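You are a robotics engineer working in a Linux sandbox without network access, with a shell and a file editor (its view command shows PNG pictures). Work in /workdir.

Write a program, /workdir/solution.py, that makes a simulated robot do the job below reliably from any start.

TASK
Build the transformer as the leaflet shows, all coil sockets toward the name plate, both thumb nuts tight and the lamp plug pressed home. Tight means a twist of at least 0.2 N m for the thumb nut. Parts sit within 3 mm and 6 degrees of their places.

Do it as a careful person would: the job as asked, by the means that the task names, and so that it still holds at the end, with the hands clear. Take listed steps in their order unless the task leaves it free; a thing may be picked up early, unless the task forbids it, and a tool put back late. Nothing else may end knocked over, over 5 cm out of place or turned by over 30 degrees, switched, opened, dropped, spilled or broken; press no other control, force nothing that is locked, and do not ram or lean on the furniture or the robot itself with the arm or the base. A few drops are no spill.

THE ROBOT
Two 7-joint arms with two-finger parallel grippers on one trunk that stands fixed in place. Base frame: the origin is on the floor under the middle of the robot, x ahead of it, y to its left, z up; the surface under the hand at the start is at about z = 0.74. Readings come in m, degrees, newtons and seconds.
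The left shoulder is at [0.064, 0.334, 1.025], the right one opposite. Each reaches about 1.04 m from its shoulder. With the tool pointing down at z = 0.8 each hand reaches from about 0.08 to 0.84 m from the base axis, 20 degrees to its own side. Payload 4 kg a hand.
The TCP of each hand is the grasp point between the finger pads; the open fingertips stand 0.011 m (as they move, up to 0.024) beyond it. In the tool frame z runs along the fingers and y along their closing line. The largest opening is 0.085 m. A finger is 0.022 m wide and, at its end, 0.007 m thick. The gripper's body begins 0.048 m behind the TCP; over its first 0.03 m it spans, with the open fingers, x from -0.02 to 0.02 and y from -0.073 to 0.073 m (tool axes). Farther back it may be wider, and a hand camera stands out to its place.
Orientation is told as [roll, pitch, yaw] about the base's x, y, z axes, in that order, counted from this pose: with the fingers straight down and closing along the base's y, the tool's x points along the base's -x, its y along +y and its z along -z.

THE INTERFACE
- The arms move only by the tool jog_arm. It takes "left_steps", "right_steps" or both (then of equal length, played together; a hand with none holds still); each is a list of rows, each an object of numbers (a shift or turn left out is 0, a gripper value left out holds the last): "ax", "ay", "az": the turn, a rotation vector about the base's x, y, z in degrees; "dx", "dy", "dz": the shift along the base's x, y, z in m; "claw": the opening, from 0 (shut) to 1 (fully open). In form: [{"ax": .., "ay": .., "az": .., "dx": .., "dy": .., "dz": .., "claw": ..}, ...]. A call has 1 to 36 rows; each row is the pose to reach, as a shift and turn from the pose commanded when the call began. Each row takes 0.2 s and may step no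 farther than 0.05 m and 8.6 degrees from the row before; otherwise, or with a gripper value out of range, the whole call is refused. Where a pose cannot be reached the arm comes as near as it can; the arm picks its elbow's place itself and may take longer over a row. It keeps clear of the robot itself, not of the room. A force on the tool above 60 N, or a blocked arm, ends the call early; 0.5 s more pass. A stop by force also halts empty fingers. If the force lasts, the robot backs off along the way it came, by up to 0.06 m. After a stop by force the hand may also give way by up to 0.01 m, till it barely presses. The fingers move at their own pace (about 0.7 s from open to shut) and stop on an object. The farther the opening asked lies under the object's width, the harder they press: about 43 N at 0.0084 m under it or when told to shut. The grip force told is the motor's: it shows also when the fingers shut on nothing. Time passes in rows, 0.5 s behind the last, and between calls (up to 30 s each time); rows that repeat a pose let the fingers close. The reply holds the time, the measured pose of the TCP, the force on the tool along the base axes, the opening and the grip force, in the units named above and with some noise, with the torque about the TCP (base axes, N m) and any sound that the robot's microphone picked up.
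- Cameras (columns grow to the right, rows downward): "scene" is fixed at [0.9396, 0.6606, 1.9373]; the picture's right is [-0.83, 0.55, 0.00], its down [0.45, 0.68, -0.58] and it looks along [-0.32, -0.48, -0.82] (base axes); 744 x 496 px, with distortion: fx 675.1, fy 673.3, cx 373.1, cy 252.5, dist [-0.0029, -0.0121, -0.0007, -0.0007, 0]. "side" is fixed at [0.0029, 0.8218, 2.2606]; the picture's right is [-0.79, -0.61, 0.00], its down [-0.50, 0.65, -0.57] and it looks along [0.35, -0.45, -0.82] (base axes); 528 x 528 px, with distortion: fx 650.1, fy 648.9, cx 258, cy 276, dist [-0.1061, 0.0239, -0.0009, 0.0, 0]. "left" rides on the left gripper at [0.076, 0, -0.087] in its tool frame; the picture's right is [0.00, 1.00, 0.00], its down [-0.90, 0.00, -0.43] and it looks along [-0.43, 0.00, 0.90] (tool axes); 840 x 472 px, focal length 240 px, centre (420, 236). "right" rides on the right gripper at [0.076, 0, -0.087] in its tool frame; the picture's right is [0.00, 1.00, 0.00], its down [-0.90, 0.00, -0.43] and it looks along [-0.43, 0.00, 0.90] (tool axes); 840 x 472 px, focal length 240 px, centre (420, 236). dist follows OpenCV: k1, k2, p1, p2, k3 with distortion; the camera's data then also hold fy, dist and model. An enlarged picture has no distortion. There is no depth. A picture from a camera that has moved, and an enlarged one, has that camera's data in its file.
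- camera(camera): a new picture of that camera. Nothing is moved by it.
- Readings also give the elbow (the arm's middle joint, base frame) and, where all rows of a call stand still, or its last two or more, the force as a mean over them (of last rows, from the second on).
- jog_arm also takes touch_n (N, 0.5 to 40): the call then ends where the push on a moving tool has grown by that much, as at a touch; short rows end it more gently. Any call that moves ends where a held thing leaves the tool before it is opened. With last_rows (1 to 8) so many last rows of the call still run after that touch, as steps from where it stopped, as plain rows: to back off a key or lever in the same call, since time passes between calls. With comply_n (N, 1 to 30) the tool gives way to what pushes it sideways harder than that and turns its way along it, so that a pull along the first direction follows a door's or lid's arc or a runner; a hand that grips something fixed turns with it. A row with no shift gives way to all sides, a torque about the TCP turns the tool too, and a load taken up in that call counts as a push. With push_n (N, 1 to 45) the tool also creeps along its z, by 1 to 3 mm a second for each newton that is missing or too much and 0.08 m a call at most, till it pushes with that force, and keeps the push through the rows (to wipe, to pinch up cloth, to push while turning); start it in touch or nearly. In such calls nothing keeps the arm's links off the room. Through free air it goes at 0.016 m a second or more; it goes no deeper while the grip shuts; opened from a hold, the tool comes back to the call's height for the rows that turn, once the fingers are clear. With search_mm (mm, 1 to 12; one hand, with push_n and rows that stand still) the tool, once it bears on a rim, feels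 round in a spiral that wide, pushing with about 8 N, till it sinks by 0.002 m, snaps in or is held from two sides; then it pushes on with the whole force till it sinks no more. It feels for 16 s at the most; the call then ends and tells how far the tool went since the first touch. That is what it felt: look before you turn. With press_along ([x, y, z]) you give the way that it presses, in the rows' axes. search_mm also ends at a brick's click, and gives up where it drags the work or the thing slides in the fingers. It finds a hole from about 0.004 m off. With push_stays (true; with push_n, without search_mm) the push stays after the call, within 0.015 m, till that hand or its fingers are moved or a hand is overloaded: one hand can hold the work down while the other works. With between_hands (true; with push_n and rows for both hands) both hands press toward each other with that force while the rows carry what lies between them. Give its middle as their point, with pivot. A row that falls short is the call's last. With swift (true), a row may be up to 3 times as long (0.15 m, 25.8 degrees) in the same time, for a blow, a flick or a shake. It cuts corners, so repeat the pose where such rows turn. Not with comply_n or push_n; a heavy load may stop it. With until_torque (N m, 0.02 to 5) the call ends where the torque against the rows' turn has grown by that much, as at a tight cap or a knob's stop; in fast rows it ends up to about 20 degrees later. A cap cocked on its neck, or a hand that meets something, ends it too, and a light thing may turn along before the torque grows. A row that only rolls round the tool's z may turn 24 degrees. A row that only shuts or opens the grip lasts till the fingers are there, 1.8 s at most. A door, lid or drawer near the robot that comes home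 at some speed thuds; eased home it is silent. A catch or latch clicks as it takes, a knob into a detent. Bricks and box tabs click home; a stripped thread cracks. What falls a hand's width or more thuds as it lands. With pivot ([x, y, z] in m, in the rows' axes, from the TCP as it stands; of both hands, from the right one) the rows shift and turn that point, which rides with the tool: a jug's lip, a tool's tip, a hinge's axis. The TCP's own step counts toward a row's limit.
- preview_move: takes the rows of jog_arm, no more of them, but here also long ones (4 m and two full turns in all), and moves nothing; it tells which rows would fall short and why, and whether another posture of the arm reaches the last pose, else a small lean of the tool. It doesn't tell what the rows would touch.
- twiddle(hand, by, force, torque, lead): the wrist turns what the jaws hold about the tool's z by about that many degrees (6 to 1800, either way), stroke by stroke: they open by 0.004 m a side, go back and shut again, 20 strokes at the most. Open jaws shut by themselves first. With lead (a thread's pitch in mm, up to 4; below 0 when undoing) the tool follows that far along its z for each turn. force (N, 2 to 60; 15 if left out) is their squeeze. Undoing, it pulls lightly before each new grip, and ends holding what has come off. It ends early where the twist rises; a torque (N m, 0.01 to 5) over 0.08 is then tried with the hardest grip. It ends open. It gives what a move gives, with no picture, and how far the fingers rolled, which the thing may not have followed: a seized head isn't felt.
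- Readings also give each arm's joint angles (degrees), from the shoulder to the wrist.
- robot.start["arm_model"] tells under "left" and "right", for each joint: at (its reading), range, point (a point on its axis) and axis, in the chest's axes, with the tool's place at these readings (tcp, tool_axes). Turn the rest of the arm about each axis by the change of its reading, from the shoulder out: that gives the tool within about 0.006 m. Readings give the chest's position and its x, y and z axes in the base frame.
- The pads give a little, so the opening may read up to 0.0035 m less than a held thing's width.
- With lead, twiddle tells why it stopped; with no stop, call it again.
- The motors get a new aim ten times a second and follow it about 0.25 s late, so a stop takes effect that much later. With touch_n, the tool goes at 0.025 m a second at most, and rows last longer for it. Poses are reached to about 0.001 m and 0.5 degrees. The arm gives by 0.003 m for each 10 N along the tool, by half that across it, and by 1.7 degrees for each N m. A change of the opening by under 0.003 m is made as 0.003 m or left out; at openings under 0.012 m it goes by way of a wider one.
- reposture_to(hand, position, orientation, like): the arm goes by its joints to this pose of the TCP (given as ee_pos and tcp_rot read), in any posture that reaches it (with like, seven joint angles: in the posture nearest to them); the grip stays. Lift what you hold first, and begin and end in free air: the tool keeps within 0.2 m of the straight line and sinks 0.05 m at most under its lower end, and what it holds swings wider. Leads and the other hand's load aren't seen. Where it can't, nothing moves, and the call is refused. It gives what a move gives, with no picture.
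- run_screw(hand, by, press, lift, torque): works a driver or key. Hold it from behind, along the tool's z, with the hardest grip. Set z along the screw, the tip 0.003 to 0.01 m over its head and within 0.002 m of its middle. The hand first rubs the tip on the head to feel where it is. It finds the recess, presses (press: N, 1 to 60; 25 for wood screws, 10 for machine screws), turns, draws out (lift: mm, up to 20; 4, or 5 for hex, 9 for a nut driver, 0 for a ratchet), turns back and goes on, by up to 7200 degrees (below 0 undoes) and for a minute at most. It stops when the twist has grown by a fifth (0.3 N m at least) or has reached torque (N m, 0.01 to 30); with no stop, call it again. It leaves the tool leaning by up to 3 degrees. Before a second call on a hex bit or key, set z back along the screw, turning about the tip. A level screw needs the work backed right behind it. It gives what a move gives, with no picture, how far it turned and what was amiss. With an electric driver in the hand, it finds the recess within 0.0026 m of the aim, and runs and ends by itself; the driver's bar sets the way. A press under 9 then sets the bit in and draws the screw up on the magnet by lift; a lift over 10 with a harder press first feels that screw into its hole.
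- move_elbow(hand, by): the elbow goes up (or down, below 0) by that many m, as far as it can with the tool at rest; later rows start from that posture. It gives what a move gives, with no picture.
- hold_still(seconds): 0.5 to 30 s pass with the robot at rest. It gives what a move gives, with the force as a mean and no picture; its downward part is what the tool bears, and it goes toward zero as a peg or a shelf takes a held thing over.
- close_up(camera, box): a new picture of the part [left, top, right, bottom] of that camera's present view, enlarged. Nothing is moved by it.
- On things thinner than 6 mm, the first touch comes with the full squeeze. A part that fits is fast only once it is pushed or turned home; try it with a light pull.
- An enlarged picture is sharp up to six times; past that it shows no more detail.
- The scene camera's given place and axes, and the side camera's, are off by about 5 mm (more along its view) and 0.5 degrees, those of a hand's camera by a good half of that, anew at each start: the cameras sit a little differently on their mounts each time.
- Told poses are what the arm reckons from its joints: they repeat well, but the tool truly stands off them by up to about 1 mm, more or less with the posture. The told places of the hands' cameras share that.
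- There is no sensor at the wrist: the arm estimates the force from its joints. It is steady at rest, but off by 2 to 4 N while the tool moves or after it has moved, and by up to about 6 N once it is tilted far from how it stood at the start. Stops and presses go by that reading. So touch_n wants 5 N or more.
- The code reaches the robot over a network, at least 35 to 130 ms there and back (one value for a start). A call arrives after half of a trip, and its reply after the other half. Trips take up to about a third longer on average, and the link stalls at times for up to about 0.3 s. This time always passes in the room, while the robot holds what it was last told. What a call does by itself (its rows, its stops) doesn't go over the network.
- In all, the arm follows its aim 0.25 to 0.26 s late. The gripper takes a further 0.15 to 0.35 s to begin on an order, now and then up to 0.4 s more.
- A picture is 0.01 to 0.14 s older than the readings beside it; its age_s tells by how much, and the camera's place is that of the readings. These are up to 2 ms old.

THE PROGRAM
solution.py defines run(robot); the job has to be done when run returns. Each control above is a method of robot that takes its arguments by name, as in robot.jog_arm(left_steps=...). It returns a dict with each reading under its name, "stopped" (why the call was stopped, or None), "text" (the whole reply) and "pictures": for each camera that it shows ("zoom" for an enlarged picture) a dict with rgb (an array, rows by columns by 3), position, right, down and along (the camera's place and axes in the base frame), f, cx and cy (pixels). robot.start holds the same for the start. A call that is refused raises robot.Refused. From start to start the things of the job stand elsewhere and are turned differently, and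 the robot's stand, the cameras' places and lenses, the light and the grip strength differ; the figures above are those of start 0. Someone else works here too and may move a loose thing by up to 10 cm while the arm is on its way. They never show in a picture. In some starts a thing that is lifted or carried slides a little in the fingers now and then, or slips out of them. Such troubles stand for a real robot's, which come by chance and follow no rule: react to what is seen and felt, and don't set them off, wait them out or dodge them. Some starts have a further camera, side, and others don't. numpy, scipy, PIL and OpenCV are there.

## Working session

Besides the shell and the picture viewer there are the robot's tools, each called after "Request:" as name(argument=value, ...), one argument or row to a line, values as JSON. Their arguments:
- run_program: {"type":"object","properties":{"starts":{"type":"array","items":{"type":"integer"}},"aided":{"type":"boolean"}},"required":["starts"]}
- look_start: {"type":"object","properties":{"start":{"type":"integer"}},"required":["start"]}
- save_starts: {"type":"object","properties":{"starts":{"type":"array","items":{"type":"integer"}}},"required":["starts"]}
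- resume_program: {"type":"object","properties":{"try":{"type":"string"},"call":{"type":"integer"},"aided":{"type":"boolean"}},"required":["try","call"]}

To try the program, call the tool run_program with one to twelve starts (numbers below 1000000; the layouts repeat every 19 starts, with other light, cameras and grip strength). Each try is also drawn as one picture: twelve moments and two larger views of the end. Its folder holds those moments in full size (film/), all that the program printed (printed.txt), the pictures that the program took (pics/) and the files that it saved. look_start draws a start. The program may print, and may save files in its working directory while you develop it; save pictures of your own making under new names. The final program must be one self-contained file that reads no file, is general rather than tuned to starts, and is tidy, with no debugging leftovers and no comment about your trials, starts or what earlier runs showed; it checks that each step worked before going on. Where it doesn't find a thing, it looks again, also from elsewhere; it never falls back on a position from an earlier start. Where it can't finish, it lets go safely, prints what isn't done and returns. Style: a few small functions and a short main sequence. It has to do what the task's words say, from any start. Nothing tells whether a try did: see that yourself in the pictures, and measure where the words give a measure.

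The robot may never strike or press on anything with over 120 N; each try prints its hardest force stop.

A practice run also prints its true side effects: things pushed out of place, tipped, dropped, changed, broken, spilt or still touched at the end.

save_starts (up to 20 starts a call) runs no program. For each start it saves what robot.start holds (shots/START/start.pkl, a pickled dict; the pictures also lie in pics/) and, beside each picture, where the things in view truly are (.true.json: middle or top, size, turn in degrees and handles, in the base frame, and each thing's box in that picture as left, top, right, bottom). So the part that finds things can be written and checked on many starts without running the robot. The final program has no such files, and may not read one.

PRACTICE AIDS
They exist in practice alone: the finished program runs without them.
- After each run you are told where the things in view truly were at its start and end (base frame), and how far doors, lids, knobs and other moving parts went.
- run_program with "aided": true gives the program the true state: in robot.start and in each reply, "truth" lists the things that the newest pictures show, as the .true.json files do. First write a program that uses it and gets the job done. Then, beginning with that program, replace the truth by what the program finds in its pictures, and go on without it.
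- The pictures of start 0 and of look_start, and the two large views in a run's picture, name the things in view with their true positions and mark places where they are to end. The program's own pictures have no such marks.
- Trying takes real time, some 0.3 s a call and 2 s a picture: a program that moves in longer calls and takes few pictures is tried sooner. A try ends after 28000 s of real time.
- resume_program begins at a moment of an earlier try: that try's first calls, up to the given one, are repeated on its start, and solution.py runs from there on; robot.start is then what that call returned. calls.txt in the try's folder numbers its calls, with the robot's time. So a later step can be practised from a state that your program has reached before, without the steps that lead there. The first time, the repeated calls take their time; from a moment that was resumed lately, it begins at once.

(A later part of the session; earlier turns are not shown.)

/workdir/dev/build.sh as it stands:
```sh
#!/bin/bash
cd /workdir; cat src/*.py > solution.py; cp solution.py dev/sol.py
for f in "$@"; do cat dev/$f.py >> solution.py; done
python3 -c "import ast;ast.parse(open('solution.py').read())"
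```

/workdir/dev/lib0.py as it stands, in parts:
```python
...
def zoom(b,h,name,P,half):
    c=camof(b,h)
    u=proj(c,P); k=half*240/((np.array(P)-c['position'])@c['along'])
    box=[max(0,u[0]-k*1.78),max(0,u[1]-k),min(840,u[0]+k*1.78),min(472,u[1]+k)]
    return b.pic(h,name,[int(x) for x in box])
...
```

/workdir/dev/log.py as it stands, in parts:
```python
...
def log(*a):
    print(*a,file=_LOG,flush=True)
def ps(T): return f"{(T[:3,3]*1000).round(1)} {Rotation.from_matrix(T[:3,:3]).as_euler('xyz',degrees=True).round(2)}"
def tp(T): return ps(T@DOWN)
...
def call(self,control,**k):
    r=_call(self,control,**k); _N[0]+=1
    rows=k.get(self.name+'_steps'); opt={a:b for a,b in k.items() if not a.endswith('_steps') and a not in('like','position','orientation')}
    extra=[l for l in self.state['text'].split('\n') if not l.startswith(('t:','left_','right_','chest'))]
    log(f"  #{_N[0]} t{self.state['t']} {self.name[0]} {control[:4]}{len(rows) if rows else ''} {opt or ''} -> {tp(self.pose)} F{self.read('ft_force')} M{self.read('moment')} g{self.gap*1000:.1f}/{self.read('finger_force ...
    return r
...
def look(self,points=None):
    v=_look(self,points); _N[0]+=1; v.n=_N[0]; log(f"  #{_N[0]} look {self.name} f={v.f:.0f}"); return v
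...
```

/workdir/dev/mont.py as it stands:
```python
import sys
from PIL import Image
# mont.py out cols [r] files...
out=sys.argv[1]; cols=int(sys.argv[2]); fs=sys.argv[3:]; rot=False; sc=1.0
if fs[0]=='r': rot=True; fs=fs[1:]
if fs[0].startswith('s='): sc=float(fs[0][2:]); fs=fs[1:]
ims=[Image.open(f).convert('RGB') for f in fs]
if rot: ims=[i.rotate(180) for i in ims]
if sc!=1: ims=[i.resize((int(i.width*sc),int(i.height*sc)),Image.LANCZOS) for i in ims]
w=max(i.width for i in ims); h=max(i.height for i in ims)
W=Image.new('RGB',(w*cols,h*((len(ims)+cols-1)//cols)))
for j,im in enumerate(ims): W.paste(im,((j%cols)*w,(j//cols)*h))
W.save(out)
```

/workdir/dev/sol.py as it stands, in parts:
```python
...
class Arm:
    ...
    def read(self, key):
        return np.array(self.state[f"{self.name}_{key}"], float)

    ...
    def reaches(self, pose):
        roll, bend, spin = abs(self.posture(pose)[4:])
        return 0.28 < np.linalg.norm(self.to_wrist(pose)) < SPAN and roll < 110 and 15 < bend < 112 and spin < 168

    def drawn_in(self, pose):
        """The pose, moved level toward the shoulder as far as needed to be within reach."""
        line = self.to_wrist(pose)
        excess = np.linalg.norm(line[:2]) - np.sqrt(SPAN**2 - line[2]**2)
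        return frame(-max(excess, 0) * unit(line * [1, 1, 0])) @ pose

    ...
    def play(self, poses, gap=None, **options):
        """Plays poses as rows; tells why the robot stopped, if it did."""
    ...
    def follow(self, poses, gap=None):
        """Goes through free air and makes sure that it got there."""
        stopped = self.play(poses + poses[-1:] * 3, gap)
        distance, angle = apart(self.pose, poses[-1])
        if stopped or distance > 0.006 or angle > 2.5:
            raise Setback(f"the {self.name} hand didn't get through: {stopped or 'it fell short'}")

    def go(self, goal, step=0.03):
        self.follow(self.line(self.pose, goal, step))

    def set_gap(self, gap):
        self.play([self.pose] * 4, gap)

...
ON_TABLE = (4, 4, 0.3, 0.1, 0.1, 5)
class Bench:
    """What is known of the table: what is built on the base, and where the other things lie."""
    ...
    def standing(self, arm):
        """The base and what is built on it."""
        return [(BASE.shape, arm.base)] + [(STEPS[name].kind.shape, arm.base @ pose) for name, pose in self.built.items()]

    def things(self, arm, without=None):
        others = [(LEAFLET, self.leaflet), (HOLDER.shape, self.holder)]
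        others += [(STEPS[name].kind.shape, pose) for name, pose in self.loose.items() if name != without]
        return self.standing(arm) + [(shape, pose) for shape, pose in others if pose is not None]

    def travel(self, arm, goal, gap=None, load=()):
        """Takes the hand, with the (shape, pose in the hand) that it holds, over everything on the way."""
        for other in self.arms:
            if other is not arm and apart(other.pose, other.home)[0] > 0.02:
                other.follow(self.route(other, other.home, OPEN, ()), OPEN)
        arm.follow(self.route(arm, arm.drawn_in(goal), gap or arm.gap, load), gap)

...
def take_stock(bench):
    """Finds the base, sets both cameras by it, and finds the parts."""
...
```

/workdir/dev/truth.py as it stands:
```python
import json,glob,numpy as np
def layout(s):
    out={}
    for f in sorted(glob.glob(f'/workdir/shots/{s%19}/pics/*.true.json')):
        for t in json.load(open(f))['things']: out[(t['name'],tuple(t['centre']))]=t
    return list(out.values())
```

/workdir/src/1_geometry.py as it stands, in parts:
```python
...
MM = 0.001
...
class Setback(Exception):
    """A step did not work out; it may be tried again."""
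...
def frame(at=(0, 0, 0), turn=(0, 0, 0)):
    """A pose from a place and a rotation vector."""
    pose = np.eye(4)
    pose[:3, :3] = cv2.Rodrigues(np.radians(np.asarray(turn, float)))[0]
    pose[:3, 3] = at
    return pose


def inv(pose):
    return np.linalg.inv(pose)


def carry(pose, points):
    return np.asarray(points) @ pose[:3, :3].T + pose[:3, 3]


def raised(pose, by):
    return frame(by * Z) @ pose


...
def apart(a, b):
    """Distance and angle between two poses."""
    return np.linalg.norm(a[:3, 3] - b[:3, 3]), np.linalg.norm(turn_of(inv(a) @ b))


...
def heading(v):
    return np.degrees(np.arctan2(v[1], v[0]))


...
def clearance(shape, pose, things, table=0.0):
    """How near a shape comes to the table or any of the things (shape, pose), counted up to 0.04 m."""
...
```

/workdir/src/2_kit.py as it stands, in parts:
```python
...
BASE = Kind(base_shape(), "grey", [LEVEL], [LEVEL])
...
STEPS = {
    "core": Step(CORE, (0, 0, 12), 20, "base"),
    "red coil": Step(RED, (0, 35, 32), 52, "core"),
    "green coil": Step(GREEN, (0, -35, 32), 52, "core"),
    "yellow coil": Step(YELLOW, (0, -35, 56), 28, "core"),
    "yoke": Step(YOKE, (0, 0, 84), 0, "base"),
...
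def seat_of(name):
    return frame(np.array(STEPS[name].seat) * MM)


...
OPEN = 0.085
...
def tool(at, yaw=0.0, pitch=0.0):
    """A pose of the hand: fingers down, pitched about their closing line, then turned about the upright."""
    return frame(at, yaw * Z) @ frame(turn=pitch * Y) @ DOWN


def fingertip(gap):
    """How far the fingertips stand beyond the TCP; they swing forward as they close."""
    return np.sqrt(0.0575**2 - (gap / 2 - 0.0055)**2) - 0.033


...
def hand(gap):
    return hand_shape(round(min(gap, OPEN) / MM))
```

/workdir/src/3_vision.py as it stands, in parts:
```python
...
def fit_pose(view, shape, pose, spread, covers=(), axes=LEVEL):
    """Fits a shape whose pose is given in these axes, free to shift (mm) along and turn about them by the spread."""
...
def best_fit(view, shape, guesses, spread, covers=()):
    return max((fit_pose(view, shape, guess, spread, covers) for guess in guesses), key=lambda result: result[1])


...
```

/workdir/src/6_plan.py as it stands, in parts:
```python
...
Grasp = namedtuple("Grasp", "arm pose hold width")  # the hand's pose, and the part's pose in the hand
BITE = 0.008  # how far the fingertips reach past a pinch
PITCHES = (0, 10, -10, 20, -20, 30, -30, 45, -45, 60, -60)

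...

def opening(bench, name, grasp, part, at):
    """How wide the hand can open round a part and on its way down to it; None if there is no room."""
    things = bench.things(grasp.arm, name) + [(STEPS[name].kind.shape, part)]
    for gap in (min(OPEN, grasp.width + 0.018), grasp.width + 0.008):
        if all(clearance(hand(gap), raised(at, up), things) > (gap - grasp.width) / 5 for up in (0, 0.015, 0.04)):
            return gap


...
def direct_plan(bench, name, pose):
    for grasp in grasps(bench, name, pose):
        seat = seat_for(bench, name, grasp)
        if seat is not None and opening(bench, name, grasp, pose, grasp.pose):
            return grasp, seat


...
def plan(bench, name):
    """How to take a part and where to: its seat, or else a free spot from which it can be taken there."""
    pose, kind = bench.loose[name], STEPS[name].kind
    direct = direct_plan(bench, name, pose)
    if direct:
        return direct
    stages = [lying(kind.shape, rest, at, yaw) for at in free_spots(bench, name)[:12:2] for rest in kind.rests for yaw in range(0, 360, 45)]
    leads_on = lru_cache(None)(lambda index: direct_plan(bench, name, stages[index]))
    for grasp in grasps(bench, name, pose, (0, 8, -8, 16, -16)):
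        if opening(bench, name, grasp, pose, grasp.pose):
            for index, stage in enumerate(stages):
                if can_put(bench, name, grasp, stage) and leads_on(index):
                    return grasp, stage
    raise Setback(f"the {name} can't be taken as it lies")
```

View /tmp/m.png

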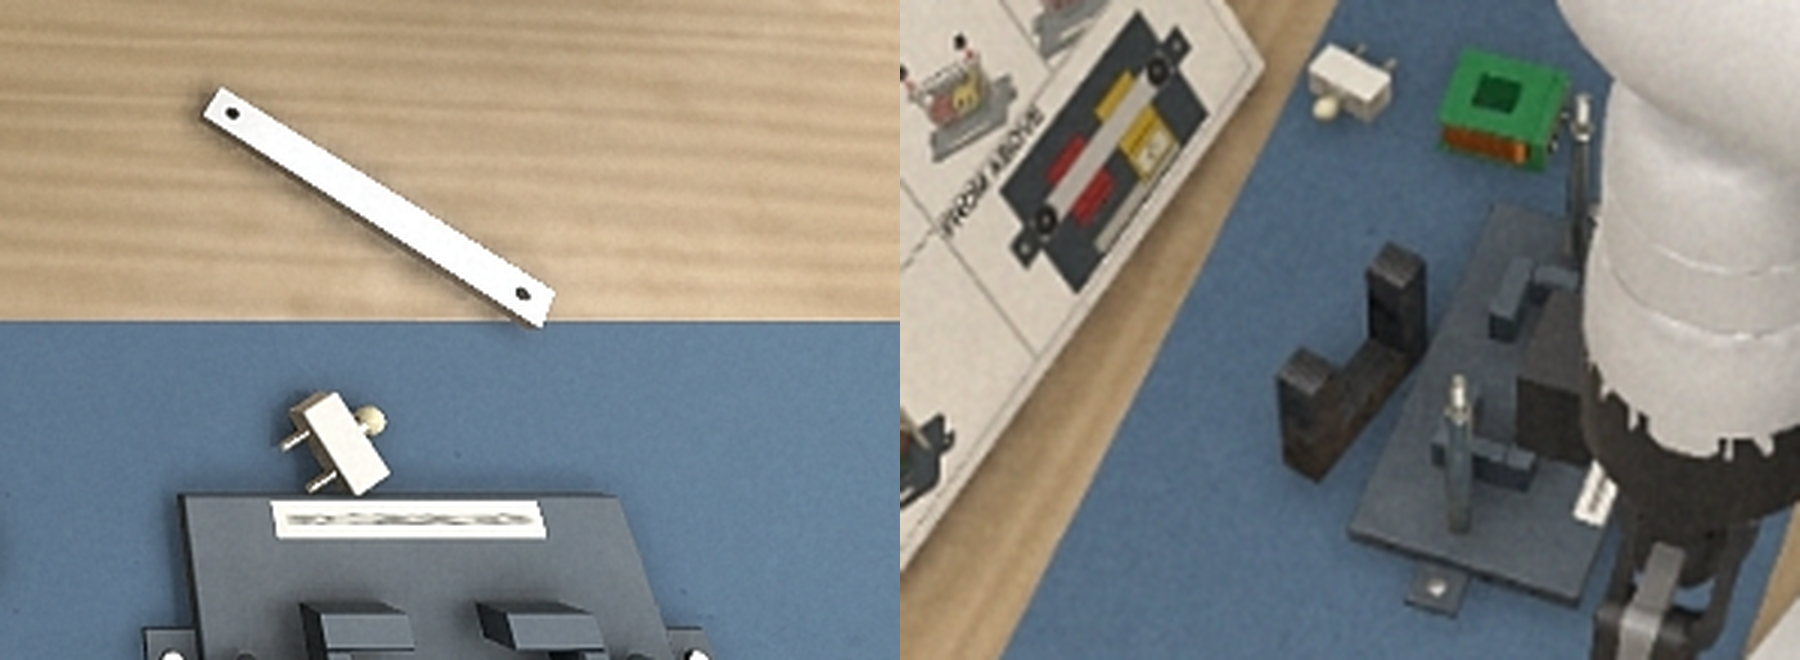

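```bash
cd /workdir && python3 - <<'E'
s=open('src/6_plan.py').read()
a=s.index('PITCHES ='); b=s.index('def opening')
s=s[:a]+'''# Styles of grasp: the pitch about the closing line, the lean out of the pads' plane, and the least height of the
# fingers over the table. The greater height clears the base's plate.
SQUARE = [(pitch, 0, 0.002) for pitch in (0, 10, -10, 20, -20, 30, -30, 45, -45, 60, -60)] + [(0, 0, 0.0135)]
LEANING = [(pitch, lean, floor) for pitch, _, floor in SQUARE for lean in (0, 8, -8, 16, -16)]


def grasps(bench, name, pose, styles):
    """The ways within reach to take a part that lies at this pose, the plainest first."""
    kind, found = STEPS[name].kind, []
    top = carry(pose, kind.shape.skin)[:, 2].max()
    for arm, (point, axis, width), turn in product(bench.arms, kind.pinches, (90, -90)):
        line, table = pose[:3, :3] @ axis, arm.base[2, 3]
        for pitch, lean, floor in styles if abs(line[2]) < 0.3 else ():
            square, leant = (tool(carry(pose, point), heading(line) + turn, pitch) @ frame(turn=angle * X)
                             @ frame((BITE - fingertip(width)) * Z) for angle in (0, lean))
            lift = max(0, floor - clearance(hand(width), leant, [], table))
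            at = raised(leant, lift)
            if lift < floor + 0.006 and top > table + floor + 0.003 and arm.reaches(at) and arm.reaches(raised(at, 0.03)):
                way, angle = apart(arm.pose, at)
                cost = abs(pitch) / 20 + abs(lean) / 4 + floor * 100 + (width != kind.pinches[0][2]) + way + angle / 500
                found.append((cost, Grasp(arm, at, inv(raised(square, lift)) @ pose, width)))
    return [grasp for _, grasp in sorted(found, key=lambda entry: entry[0])]


'''+s[b:]
s=s.replace("> (gap - grasp.width) / 5 for","> (gap - grasp.width) / 8 for")
s=s.replace("in grasps(bench, name, pose):","in grasps(bench, name, pose, SQUARE):").replace("grasps(bench, name, pose, (0, 8, -8, 16, -16))","grasps(bench, name, pose, LEANING)")
open('src/6_plan.py','w').write(s)
E
dev/build.sh; python3 dev/pl.py | grep -E '^(12|17|16|8) '
cat > src/7_work.py <<'E'


# ---------------------------------------------------------------- handling parts

IN_HAND = (2, 0.3, 2, 0.4, 4, 0.4)
GOOD_FIT = 0.3


def inspect(bench, arm, name):
    """Measures a loose part from close by."""
    shape, pose = STEPS[name].kind.shape, bench.loose[name]
    view = arm.look(carry(pose, shape.middle + 1.3 * (shape.skin - shape.middle)))
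    about = frame(carry(pose, shape.middle))
    guesses = [about @ frame(turn=yaw * Z) @ inv(about) @ pose for yaw in (0, 90, 180, 270)]
    pose, quality = best_fit(view, shape, guesses, ON_TABLE, bench.things(arm, name))
    if quality < GOOD_FIT:
        raise Setback(f"the {name} isn't where it was")
    bench.loose[name] = pose


def lower(arm, goal, slow=0.005):
    """Brings the hand down till it is at the goal or touches something; tells by how much it is still too high."""
    near = raised(goal, min(slow, max(0, arm.pose[2, 3] - goal[2, 3])))
    arm.play(arm.line(arm.pose, near, 0.005) + arm.line(near, goal, 0.0015) + [goal] * 2, touch_n=8)
    return arm.pose[2, 3] - goal[2, 3]


def rise(arm, by):
    arm.follow([arm.drawn_in(pose) for pose in arm.line(arm.pose, raised(arm.pose, by), 0.01)])


def measure_hold(name, grasp, view, spread=IN_HAND):
    """How the part sits in the fingers."""
    hold, quality = fit_pose(view, STEPS[name].kind.shape, grasp.hold, spread, axes=view.hand)
    if quality < GOOD_FIT:
        raise Setback(f"the {name} isn't seen in the fingers")
    return grasp._replace(hold=hold)


def pick(bench, name):
    """Takes a part from the table; gives the grasp and the pose that it is to be put in."""
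    grasp, goal = plan(bench, name)
    for _ in range(3):
        watcher = grasp
        bench.travel(grasp.arm, raised(grasp.pose, 0.07), OPEN)
        inspect(bench, grasp.arm, name)
        grasp, goal = plan(bench, name)
        if grasp.arm is watcher.arm and apart(grasp.pose, watcher.pose)[1] < 30:
            break
    arm, pose = grasp.arm, bench.loose[name]
    bench.travel(arm, raised(grasp.pose, 0.035), opening(bench, name, grasp, pose, grasp.pose))
    if lower(arm, grasp.pose) > 0.002:
        raise Setback(f"the fingers met something on the way to the {name}")
    arm.set_gap(grasp.width - 0.011)
    if not -0.004 < arm.gap - grasp.width < 0.002:
        raise Setback(f"the fingers didn't close on the {name}")
    del bench.loose[name]
    rise(arm, 0.03)
    return measure_hold(name, grasp, arm.look(carry(arm.pose @ grasp.hold, STEPS[name].kind.shape.skin))), goal


def release(bench, name, grasp):
    arm = grasp.arm
    arm.set_gap(min(OPEN, grasp.width + 0.008))
    rise(arm, 0.05)


def lay_down(bench, name, grasp, goal):
    """Puts the held part on the table."""
    arm, at = grasp.arm, goal @ inv(grasp.hold)
    bench.travel(arm, raised(at, 0.025), load=[(STEPS[name].kind.shape, grasp.hold)])
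    lower(arm, raised(at, -0.001))
    release(bench, name, grasp)
    bench.loose[name] = goal


def aim(bench, name, grasp, seat):
    """Looks at the held part over its seat; gives the grasp as it is now and the seat as it is seen from here."""
    arm, step = grasp.arm, STEPS[name]
    shape, held = step.kind.shape, arm.pose @ grasp.hold
    view = arm.look(np.vstack([carry(held, shape.skin), carry(seat, shape.skin), carry(raised(seat, step.slide * MM), shape.skin)]))
    grasp = measure_hold(name, grasp, view)
    host_shape, host = (BASE.shape, arm.base) if step.host == "base" else (STEPS[step.host].kind.shape, arm.base @ bench.built[step.host])
    covers = [thing for thing in bench.standing(arm) if thing[0] is not host_shape] + [(shape, view.hand @ grasp.hold)]
    seen, quality = fit_pose(view, host_shape, host, (0.7, 0.7, 0.3, 0.1, 0.1, 0.3), covers)
    return grasp, seen @ inv(host) @ seat


def insert(bench, name, grasp, seat):
    """Slides the held part into its seat."""
    arm, step = grasp.arm, STEPS[name]
    slide = step.slide * MM
    for _ in range(3):
        bench.travel(arm, raised(seat @ inv(grasp.hold), slide + 0.04), load=[(step.kind.shape, grasp.hold)])
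        grasp, seen = aim(bench, name, grasp, seat)
        at = seen @ inv(grasp.hold)
        arm.go(raised(at, slide + 0.012), 0.01)
        arm.go(raised(at, slide + 0.005))
        if lower(arm, raised(at, max(slide - 0.005, 0)), 0.01) < 0.002 and lower(arm, raised(at, -0.001)) < 0.0025:
            return grasp
        rise(arm, at[2, 3] + slide + 0.02 - arm.pose[2, 3])
    raise Setback(f"the {name} doesn't go into its place")


def confirm(bench, arm, name, seat):
    """Makes sure by eye that a part is in its seat."""
    shape = STEPS[name].kind.shape
    arm.set_gap(OPEN)
    view = arm.look(carry(seat, shape.skin))
    pose, quality = fit_pose(view, shape, seat, (1, 1, 1, 0.5, 0.5, 2), bench.standing(arm))
    distance, angle = apart(pose, seat)
    if quality < GOOD_FIT or distance > 0.0025 or angle > 5:
        raise Setback(f"the {name} isn't seen in its place")
    bench.built[name] = inv(arm.base) @ pose @ inv(inv(arm.base @ seat_of(name)) @ seat)


def build_in(bench, name):
    while name not in bench.built:
        grasp, goal = pick(bench, name)
        if goal[2, 3] < grasp.arm.base[2, 3] + 0.011:
            lay_down(bench, name, grasp, goal)
        else:
            grasp = insert(bench, name, grasp, goal)
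            release(bench, name, grasp)
            confirm(bench, grasp.arm, name, goal)
E
cat > dev/t_six.py <<'E'
def run(robot):
    b=Bench(robot); take_stock(b)
    for n in list(STEPS)[:6]:
        log('==',n); build_in(b,n); log('built',n,ps(b.built[n]))
E
python3 - <<'E'
s=open('/workdir/dev/log.py').read()
s=s.replace("'right_','chest'))]","'right_','chest','left joints','right joints'))]")
s+='''
_plan=plan
def plan(bench,name):
    t=time.time(); g,goal=_plan(bench,name); log(f"   plan {name} at {ps(bench.loose[name])}: {g.arm.name} w{g.width*1000:.0f} {tp(g.pose)} -> {tp(goal@inv(g.hold))} {time.time()-t:.1f}s"); return g,goal
_fp=find_parts
def find_parts(bench,arm,views):
    pickle.dump([(v.rgb.astype(np.uint8),v.f,v.centre,v.hand,v.pose) for v in views]+[arm.base,bench.leaflet],open(f'survey{_N[0]}.pkl','wb')); _fp(bench,arm,views)
    log('   found',{n[:7]:(carry(p,STEPS[n].kind.shape.middle)[:2]*1000).round().astype(int).tolist() for n,p in bench.loose.items()})
'''
open('/workdir/dev/log.py','w').write(s)
E
dev/build.sh log t_six
```

```text
8 leaf cor l20:-264/0>90/0 red l55:-176/0>90/0 gre r55:-119/0>-270/0 yel r76:-105/0>-90/0 yok l20:-232/0>-270/0 cla l22:-199/0>-270/0 lef *l26:-175/10>-150/10+l26:-190/0>-210/0 rig *r26:-175/10>-70/10+l26:-190/0>-210/0 lam *r38:55/0>0/0+r38:-180/45>0/45 2.0s
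12 leaf cor l20:-256/0>-270/0 red l55:-185/0>-90/0 gre *r55:-219/20>-90/20+r55:90/0>90/0 yel r76:-185/20>-90/20 yok l20:-193/0>-270/0 cla l22:-127/0>90/0 lef l26:-170/0>-190/0 rig r26:-176/0>-150/0 lam FAIL 1.1s
16  cor l20:-263/0>90/0 red l55:-231/0>90/0 gre r55:-198/10>90/10 yel r76:-200/0>90/0 yok l20:-168/0>90/0 cla r22:-134/0>-90/0 lef l26:-182/0>-210/0 rig r26:-186/0>-150/0 lam r38:-94/45>0/45 0.6s
17  cor l20:-104/0>90/0 red l55:-227/0>90/0 gre r55:-267/0>-270/0 yel r76:-161/0>-270/0 yok l20:-147/0>-270/0 cla l22:-108/0>90/0 lef l26:-186/0>-210/0 rig r26:-179/0>-150/0 lam *r38:-105/0>-0/0+r38:-180/45>0/45 0.6s
```

Request:
run_program(
  starts=[0],
)

```text
start 0: the program crashed; ended at 173 s after 76 calls; force stops 0; side effects: none; picture: runs/011_start0/film.png
truly, at the start (base frame, m): horseshoe core middle [0.739, 0.243, 0.776], turned -174.0 degrees; red coil middle [0.715, 0.154, 0.764], turned 140.0 degrees; green coil middle [0.755, 0.05, 0.752], turned 74.0 degrees; yellow coil middle [0.597, -0.187, 0.752], turned 168.0 degrees; iron yoke middle [0.522, 0.334, 0.75], turned 81.0 degrees; clamp bar middle [0.448, 0.048, 0.745], turned -152.0 degrees; thumb nut middle [0.613, 0.269, 0.747], turned -151.0 degrees; thumb nut middle [0.608, -0.269, 0.747], turned 101.0 degrees; lamp plug middle [0.437, -0.134, 0.749], turned -129.0 degrees; blue resistor middle [0.537, 0.607, 0.765], turned -90.0 degrees; white link plug middle [0.599, 0.607, 0.765], turned -90.0 degrees
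truly, at the end (base frame, m): horseshoe core middle [0.635, -0.01, 0.788], turned 90.0 degrees; red coil middle [0.631, 0.024, 0.796], turned -90.0 degrees; green coil middle [0.746, 0.053, 0.752], turned 41.0 degrees; yellow coil middle [0.597, -0.187, 0.752], turned 168.0 degrees; iron yoke middle [0.522, 0.334, 0.75], turned 81.0 degrees; clamp bar middle [0.448, 0.048, 0.745], turned -152.0 degrees; thumb nut middle [0.613, 0.269, 0.747], turned -151.0 degrees; thumb nut middle [0.608, -0.269, 0.747], turned 101.0 degrees; lamp plug middle [0.437, -0.134, 0.749], turned -129.0 degrees; transformer leaflet middle [0.948, -0.063, 0.873], turned -88.0 degrees; lamp holder middle [0.69, -0.29, 0.75], turned -90.0 degrees; blue resistor middle [0.537, 0.607, 0.765], turned -90.0 degrees; white link plug middle [0.599, 0.607, 0.765], turned -90.0 degrees
Traceback (most recent call last):
  File "solution.py", line 1014, in run
    log('==',n); build_in(b,n); log('built',n,ps(b.built[n]))
                 ~~~~~~~~^^^^^
  File "solution.py", line 958, in build_in
    grasp = insert(bench, name, grasp, goal)
  File "solution.py", line 929, in insert
    bench.travel(arm, raised(seat @ inv(grasp.hold), slide + 0.04), load=[(step.kind.shape, grasp.hold)])
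    ~~~~~~~~~~~~^^^^^^^^^^^^^^^^^^^^^^^^^^^^^^^^^^^^^^^^^^^^^^^^^^^^^^^^^^^^^^^^^^^^^^^^^^^^^^^^^^^^^^^^^
  File "solution.py", line 649, in travel
    arm.follow(self.route(arm, arm.drawn_in(goal), gap or arm.gap, load), gap)
    ~~~~~~~~~~^^^^^^^^^^^^^^^^^^^^^^^^^^^^^^^^^^^^^^^^^^^^^^^^^^^^^^^^^^^^^^^^
  File "solution.py", line 594, in follow
    raise Setback(f"the {self.name} hand didn't get through: {stopped or 'it fell short'}")
<run_path>.Setback: the right hand didn't get through: stopped in row 7 (right hand): the held thing left the tool; the commanded pose is now the measured one
```

```bash
cd /workdir && sed -n '/found/,$p' runs/011_start0/log.txt | cut -c1-200; ls runs/011_start0 | tr '\n' ' '
```

```text
   found {'left nu': [614, 268], 'right n': [608, -269], 'yoke': [521, 333], 'core': [738, 242], 'red coi': [717, 156], 'green c': [753, 49], 'yellow ': [596, -188], 'clamp b': [447, 48], 'lamp pl': [
== core
   plan core at [738.  242.5 739.7] [ 0.   0.  97.5]: left w20 [738.  242.5 772. ] [   0.    -0.  -172.5] -> [633.4 -10.3 783. ] [ 0.2  -0.07 89.79] 0.0s
  #27 t70.6 r jog_22  -> [ 299.8 -500.6 1050.5] [  -0.2    0.1 -179.6] F[ 0.5 -0.4 -1.1] M[ 0.13 -0.03  0.02] g85.2/0.1
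  #28 t71.8 r jog_3  -> [ 300.1 -500.3 1050.2] [  -0.1   -0.  -179.5] F[ 0.6 -0.4 -1. ] M[ 0.14 -0.05  0.03] g85.2/0.1
  #29 t76.8 l jog_22  -> [738.8 241.7 842.7] [   0.2    0.3 -172.5] F[-1.3 -0.8  1. ] M[ 0.04 -0.15  0.03] g85.2/0.0
  #30 t77.7 l jog_2  -> [738.  242.2 842.1] [   0.2    0.3 -172.5] F[-0.7 -0.7  1.2] M[ 0.16 -0.11  0.01] g85.2/0.0
  #31 look left f=495
     fit CORE q=0.84 x=[-0.34  0.19 -0.7   0.04 -0.16 -1.97] n=334 0.1s
     fit CORE q=0.03 x=[-1.55  5.22  0.03  0.   -0.01 -3.4 ] n=493 0.1s
     fit CORE q=0.84 x=[-0.34  0.19 -0.7   0.04 -0.16 -1.97] n=334 0.1s
     fit CORE q=0.04 x=[-1.14  4.98  0.07 -0.   -0.   -3.39] n=493 0.1s
   plan core at [737.8 242.7 739. ] [-0.16 -0.02 95.53]: left w20 [737.7 242.7 771.3] [   0.     -0.   -174.47] -> [633.4 -10.3 783. ] [ 0.22 -0.23 89.79] 0.0s
  #32 t80.8 l jog_7  -> [737.4 242.5 806.1] [  -0.2   -0.2 -174.3] F[ 0.  -0.9  1.1] M[ 0.14 -0.06  0.08] g37.9/0.0
  #33 t83.7 l jog_12 {'touch_n': 8} -> [738.5 243.  771.9] [   0.1    0.1 -174.8] F[ 0.2 -0.5 -0.3] M[0.01 0.   0.03] g37.9/0.0
  #34 t85.7 l jog_4  -> [738.1 242.5 770.7] [   0.1    0.2 -174.8] F[-1.5 -0.3  1.6] M[ 0.21  0.11 -0.17] g19.9/41.3
  #35 t87.6 l jog_7  -> [738.  243.  801.3] [   0.1    0.2 -174.8] F[-0.4  0.3 -5.6] M[ 0.02 -0.05  0.  ] g19.9/41.1
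  #36 look left f=398
     fit CORE q=0.82 x=[-0.71  0.02  0.05  0.17 -0.13 -0.12] n=191 0.0s
  #37 t92.8 l jog_22  -> [633.2 -11.1 842.6] [ 0.5 -0.2 90.1] F[-0.5  0.6 -4.2] M[-0.15 -0.02 -0.02] g19.9/41.1
  #38 t93.8 l jog_2  -> [633.2 -11.2 843.1] [ 0.5 -0.2 89.7] F[-0.8  0.9 -3.6] M[-0.28 -0.12 -0.02] g19.9/41.6
  #39 look left f=371
     fit CORE q=0.77 x=[-0.04 -0.05  1.12 -0.08 -0.34 -0.05] n=195 0.0s
     fit BASE q=0.54 x=[ 0.07  0.24  0.06  0.05  0.13 -0.  ] n=404 0.1s
  #40 t95.8 l jog_6  -> [634.1 -10.5 816. ] [ 0.1  0.1 89.6] F[-1.2  0.7 -4.7] M[-0.07 -0.22 -0.01] g19.9/41.5
  #41 t97.2 l jog_4  -> [632.8 -10.9 808.9] [ 0.9  0.2 89.6] F[-1.2  0.  -4.5] M[ 0.01 -0.03  0.06] g19.9/41.2
  #42 t99.7 l jog_10 {'touch_n': 8} -> [633.8 -10.6 800.9] [ 0.2  0.1 89.7] F[-1.8  0.3 -1.3] M[ 0.04 -0.1   0.1 ] g19.9/41.1
  #43 t102.1 l jog_9 {'touch_n': 8} -> [633.1 -10.4 782.7] [ 0.4  0.2 89.7] F[-0.2  1.6 -3. ] M[ 0.38 -0.09  0.09] g19.9/40.6
  #44 t103.8 l jog_4  -> [633.5 -11.3 781.7] [ 0.4  0.2 89.7] F[-0.1 -0.1  0.6] M[-0.02  0.01 -0.02] g27.6/0.1
  #45 t106.2 l jog_9  -> [633.2 -11.6 831.7] [ 0.4  0.2 89.7] F[-1.1 -0.3  0.8] M[ 0.14 -0.15 -0.06] g27.6/0.1
  #46 t108.4 l jog_4  -> [633.1 -11.5 831.5] [ 0.5  0.2 89.7] F[-1.  -0.3  0.8] M[ 0.12 -0.14 -0.06] g85.2/0.0
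  #47 look left f=556
     fit CORE q=0.54 x=[-0.12 -0.13  0.58 -0.51 -0.08  0.  ] n=289 0.1s
built core [-0.1 -0.4 12.6] [-0.51 -0.08 -0.  ]
== red coil
   plan red coil at [714.5 153.6 739.7] [   0.     0.  -127.5]: left w55 [716.7 156.4 775.8] [ -0.   -0.  142.5] -> [630.1  24.7 806.8] [ -0.2    0.07 -90.21] 0.1s
  #48 t112.6 l jog_17  -> [716.4 156.9 846. ] [  0.    0.1 142.5] F[-0.4 -0.4  0.5] M[ 0.06  0.08 -0.07] g85.2/0.2
  #49 look left f=847
     fit RED q=0.79 x=[-3.5  -2.59 -1.23  0.05  0.13 -2.67] n=367 0.1s
     fit RED q=0.63 x=[-7.45 -3.2   0.43 -0.05  0.07 -2.53] n=314 0.1s
     fit RED q=0.61 x=[-3.18 -2.7  -0.89  0.06  0.05 -2.49] n=369 0.1s
     fit RED q=0.51 x=[-7.77 -2.8   0.65  0.04  0.01 -2.39] n=290 0.1s
   plan red coil at [710.8 151.2 738.5] [  -0.13   -0.04 -130.17]: left w55 [713.2 153.8 774.6] [ -0.    -0.   139.83] -> [630.1  24.7 806.8] [ -0.24   0.2  -90.21] 0.0s
  #50 t115.4 l jog_7  -> [713.8 153.7 809.6] [  0.1  -0.1 139.7] F[-0.6 -1.7  1.3] M[0.37 0.05 0.  ] g73.2/0.1
  #51 t118.5 l jog_13 {'touch_n': 8} -> [713.  154.2 774.4] [  0.1  -0.1 139.7] F[ 1.5 -0.9  1.9] M[0.19 0.21 0.04] g73.2/0.0
  #52 t120.3 l jog_4  -> [713.7 153.7 774.9] [  0.1  -0.1 139.8] F[ 0.2 -0.5  1.8] M[ 0.1   0.19 -0.06] g55.2/42.8
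  #53 t122.3 l jog_7  -> [713.2 153.1 804.7] [  0.1  -0.1 139.7] F[-0.7 -1.  -1.4] M[ 0.08 -0.08 -0.06] g55.2/42.8
  #54 look left f=714
     fit RED q=0.79 x=[-1.52  0.14  0.09  0.2  -0.19 -0.31] n=313 0.1s
  #55 t127.6 l jog_22  -> [634.8  34.1 924.6] [ -0.2   0.6 -97.7] F[ 0.4 -0.2 -0.8] M[ 0.03  0.11 -0.04] g55.2/42.5
  #56 t129.1 l jog_5  -> [629.5  27.  898.8] [ -0.3   0.5 -90.4] F[-0.8  0.1 -1.5] M[ 0.03 -0.22 -0.05] g55.2/43.1
  #57 look left f=576
     fit RED q=0.83 x=[ 0.02 -0.09  0.2  -0.13  0.05 -0.14] n=320 0.1s
     fit CORE q=0.43 x=[ 0.14 -2.05  0.34  0.07  0.1   0.04] n=95 0.0s
  #58 t131.1 l jog_6  -> [630.3  24.1 871.7] [ -0.3   0.5 -90.4] F[-0.5  0.1 -1.4] M[ 0.01 -0.1   0.05] g55.2/43.1
  #59 t132.4 l jog_4  -> [630.5  24.1 864.1] [ -0.2   0.4 -90.9] F[-0.7  0.  -1.1] M[-0.04 -0.13  0.05] g55.2/42.9
  #60 t135.0 l jog_10 {'touch_n': 8} -> [630.6  24.1 856.4] [ -0.2   0.5 -90.4] F[-1.   0.5  1.8] M[ 0.13 -0.17 -0.14] g55.2/43.1
  #61 t138.5 l jog_15 {'touch_n': 8} -> [630.1  24.7 807. ] [ -0.2   0.3 -90.4] F[-1.1  3.3  1.3] M[-0.09 -0.06  0.11] g55.2/42.9
  #62 t140.7 l jog_4  -> [629.8  24.7 806.9] [ -0.2   0.4 -90.4] F[-1.2  0.2  1.4] M[ 0.06 -0.09  0.11] g63.1/0.1
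  #63 t143.1 l jog_9  -> [629.3  23.9 855.2] [ -0.2   0.4 -90.4] F[-1.   0.8 -0.5] M[-0.05 -0.05 -0.13] g63.1/0.0
  #64 t145.0 l jog_4  -> [629.3  23.9 855.2] [ -0.2   0.4 -90.4] F[-1.   0.8 -0.5] M[-0.03 -0.05 -0.14] g85.2/0.1
  #65 look left f=939
     fit RED q=0.90 x=[-0.21 -1.67 -0.61 -0.25 -0.26 -0.03] n=322 0.1s
built red coil [-0.1 33.2 31.4] [-0.25 -0.26 -0.03]
== green coil
   plan green coil at [749.6  49.5 739.7] [  0.   0. 165.]: right w55 [751.9  44.6 763.1] [   0.   20. -105.] -> [631.8 -41.1 795.1] [ 0.03 20.01 89.88] 0.0s
  #66 t151.0 l jog_22  -> [ 301.3  499.3 1050.1] [ -0.2  -0.2 179.7] F[-1.2 -1.   0.4] M[ 0.24 -0.14 -0.07] g85.2/0.0
  #67 t153.1 l jog_4  -> [ 300.4  499.9 1050. ] [ -0.2  -0.2 179.7] F[-0.6 -0.8  0.9] M[ 0.19  0.03 -0.12] g85.2/0.1
  #68 t158.1 r jog_22  -> [680.1 -41.9 884.1] [  -0.1   16.7 -117.4] F[ 1.5 -1.8 -1.3] M[0.27 0.32 0.04] g85.2/0.0
  #69 t160.4 r jog_8  -> [751.9  44.5 832.5] [   0.1   20.1 -105.4] F[ 1.6  0.3 -1.2] M[0.12 0.24 0.14] g85.2/0.1
  #70 look right f=995
     fit GREEN q=0.82 x=[ 1.83  0.83 -0.04  0.02  0.01 -1.33] n=329 0.1s
     fit GREEN q=0.51 x=[-2.59 -1.56 -0.38 -0.02  0.01 -1.27] n=258 0.1s
     fit GREEN q=0.70 x=[ 1.84  0.84 -0.04  0.02 -0.   -1.28] n=329 0.1s
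     fit GREEN q=0.68 x=[-2.57 -1.54 -0.27  0.02  0.   -1.34] n=300 0.1s
   plan green coil at [751.4  50.4 739.7] [ -0.01  -0.01 163.67]: right w55 [753.6  45.5 763.1] [   0.     20.   -106.33] -> [631.8 -41.1 795.1] [ 0.04 19.99 89.89] 0.0s
  #71 t163.2 r jog_7  -> [754.2  45.8 798.3] [  -0.1   19.7 -106.3] F[ 1.8 -1.4 -0.8] M[0.34 0.17 0.01] g73.2/0.1
  #72 t166.5 r jog_13 {'touch_n': 8} -> [753.9  45.4 763.1] [  -0.1   20.1 -106.2] F[ 1.5 -1.6 -1.6] M[ 0.29  0.09 -0.01] g73.2/0.1
  #73 t168.9 r jog_4  -> [754.1  45.4 763.3] [   0.    20.1 -106.2] F[ 1.5 -1.6 -1.3] M[ 0.23  0.   -0.01] g55.2/42.3
  #74 t170.8 r jog_7  -> [753.3  45.1 792.8] [  -0.1   20.1 -106.2] F[ 1.8 -1.3 -3.4] M[0.29 0.13 0.02] g55.2/42.4
  #75 look right f=845
     fit GREEN q=0.87 x=[-0.03 -0.13  0.04  0.1  -0.53  0.45] n=290 0.1s
  #76 t173.2 r jog_22  -> [727.9  27.6 844. ] [   0.    20.3 -140. ] F[ 1.7 -1.2 -1.9] M[0.14 0.15 0.1 ] g43.9/0.0 stopped in row 7 (right hand): the held thing left the tool; the commanded pose is no
calls.txt f008_PADS.jpg f009_BASE.jpg f012_PADS.jpg f013_BASE.jpg f021_PADS.jpg f022_BASE.jpg f025_PADS.jpg f026_BASE.jpg f031_CORE.jpg f036_CORE.jpg f039_BASE.jpg f039_CORE.jpg f047_CORE.jpg f049_RED.jpg f054_RED.jpg f057_CORE.jpg f057_RED.jpg f065_RED.jpg f070_GREEN.jpg f075_GREEN.jpg film film.png log.txt pics printed.txt solution.py survey26.pkl 
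```

```bash
cd /workdir/runs/011_start0 && python3 ../../dev/mont.py /tmp/m.png 2 f036_CORE.jpg f039_BASE.jpg f047_CORE.jpg f054_RED.jpg f057_CORE.jpg f065_RED.jpg
```

```text
(no output)
```

View /tmp/m.png

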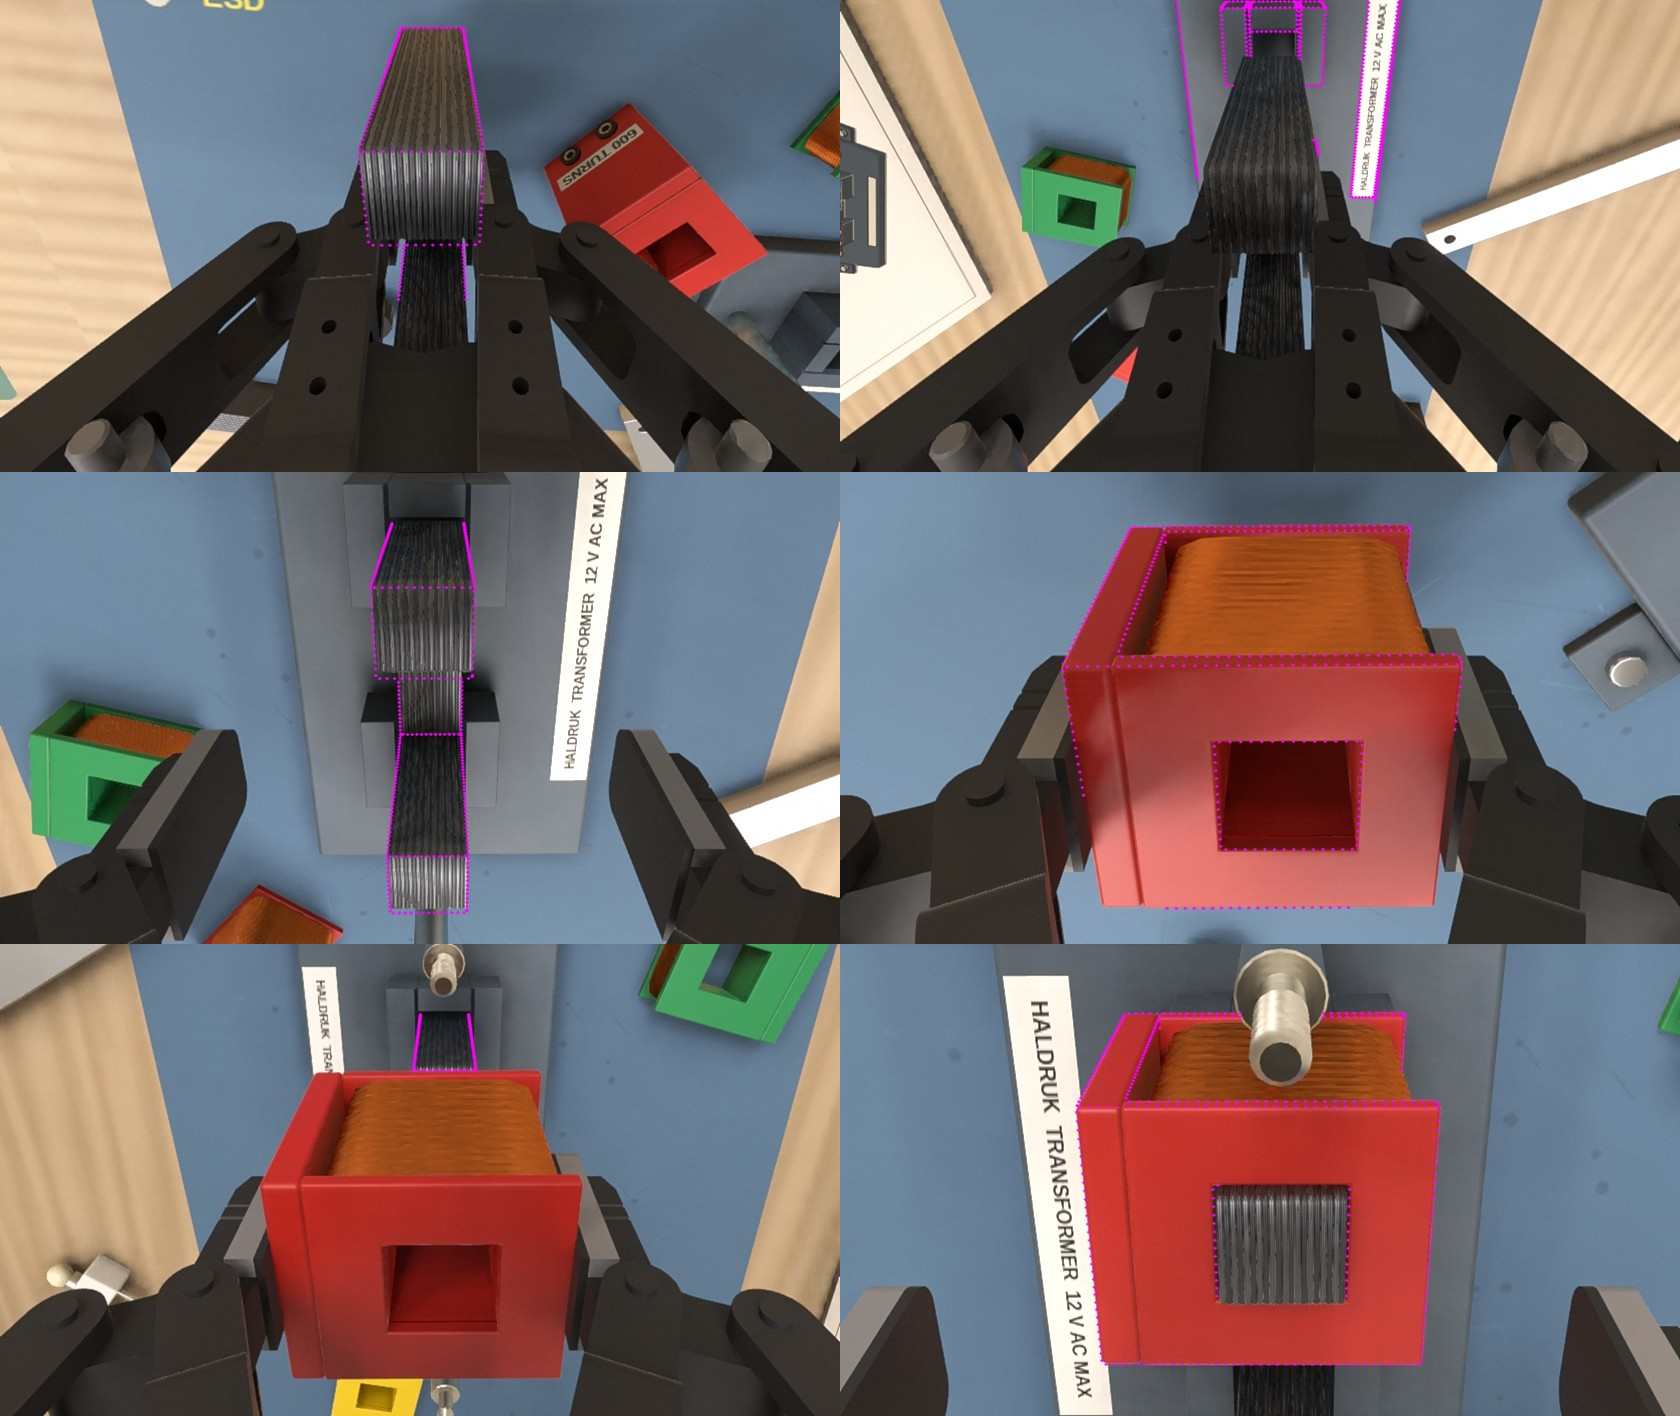

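```bash
cd /workdir && ls runs/011_start0/pics | tail -8; df -h /workdir | tail -1; python3 - <<'E'
from PIL import Image
import glob
fs=sorted(glob.glob('runs/011_start0/pics/*zoom.png')); print([f[-12:-9] for f in fs])
a=Image.open(fs[9]).crop((330,120,520,270)).resize((760,600),Image.LANCZOS)
b=Image.open(fs[8]); b=b.crop((280,60,560,281)).resize((760,600),Image.LANCZOS)
W=Image.new('RGB',(1520,600)); W.paste(a,(0,0)); W.paste(b,(760,0)); W.point(lambda v:255*(v/255)**.6).save('/tmp/m.png')
E
```

```text
075_zoom.json
075_zoom.png
085_zoom.json
085_zoom.png
092_zoom.json
092_zoom.png
098_zoom.json
098_zoom.png
/dev/vda        252G  2.0G   80G   3% /
['012', '013', '017', '018', '029', '030', '034', '035', '042', '048', '052', '062', '065', '071', '075', '085', '092', '098']
```

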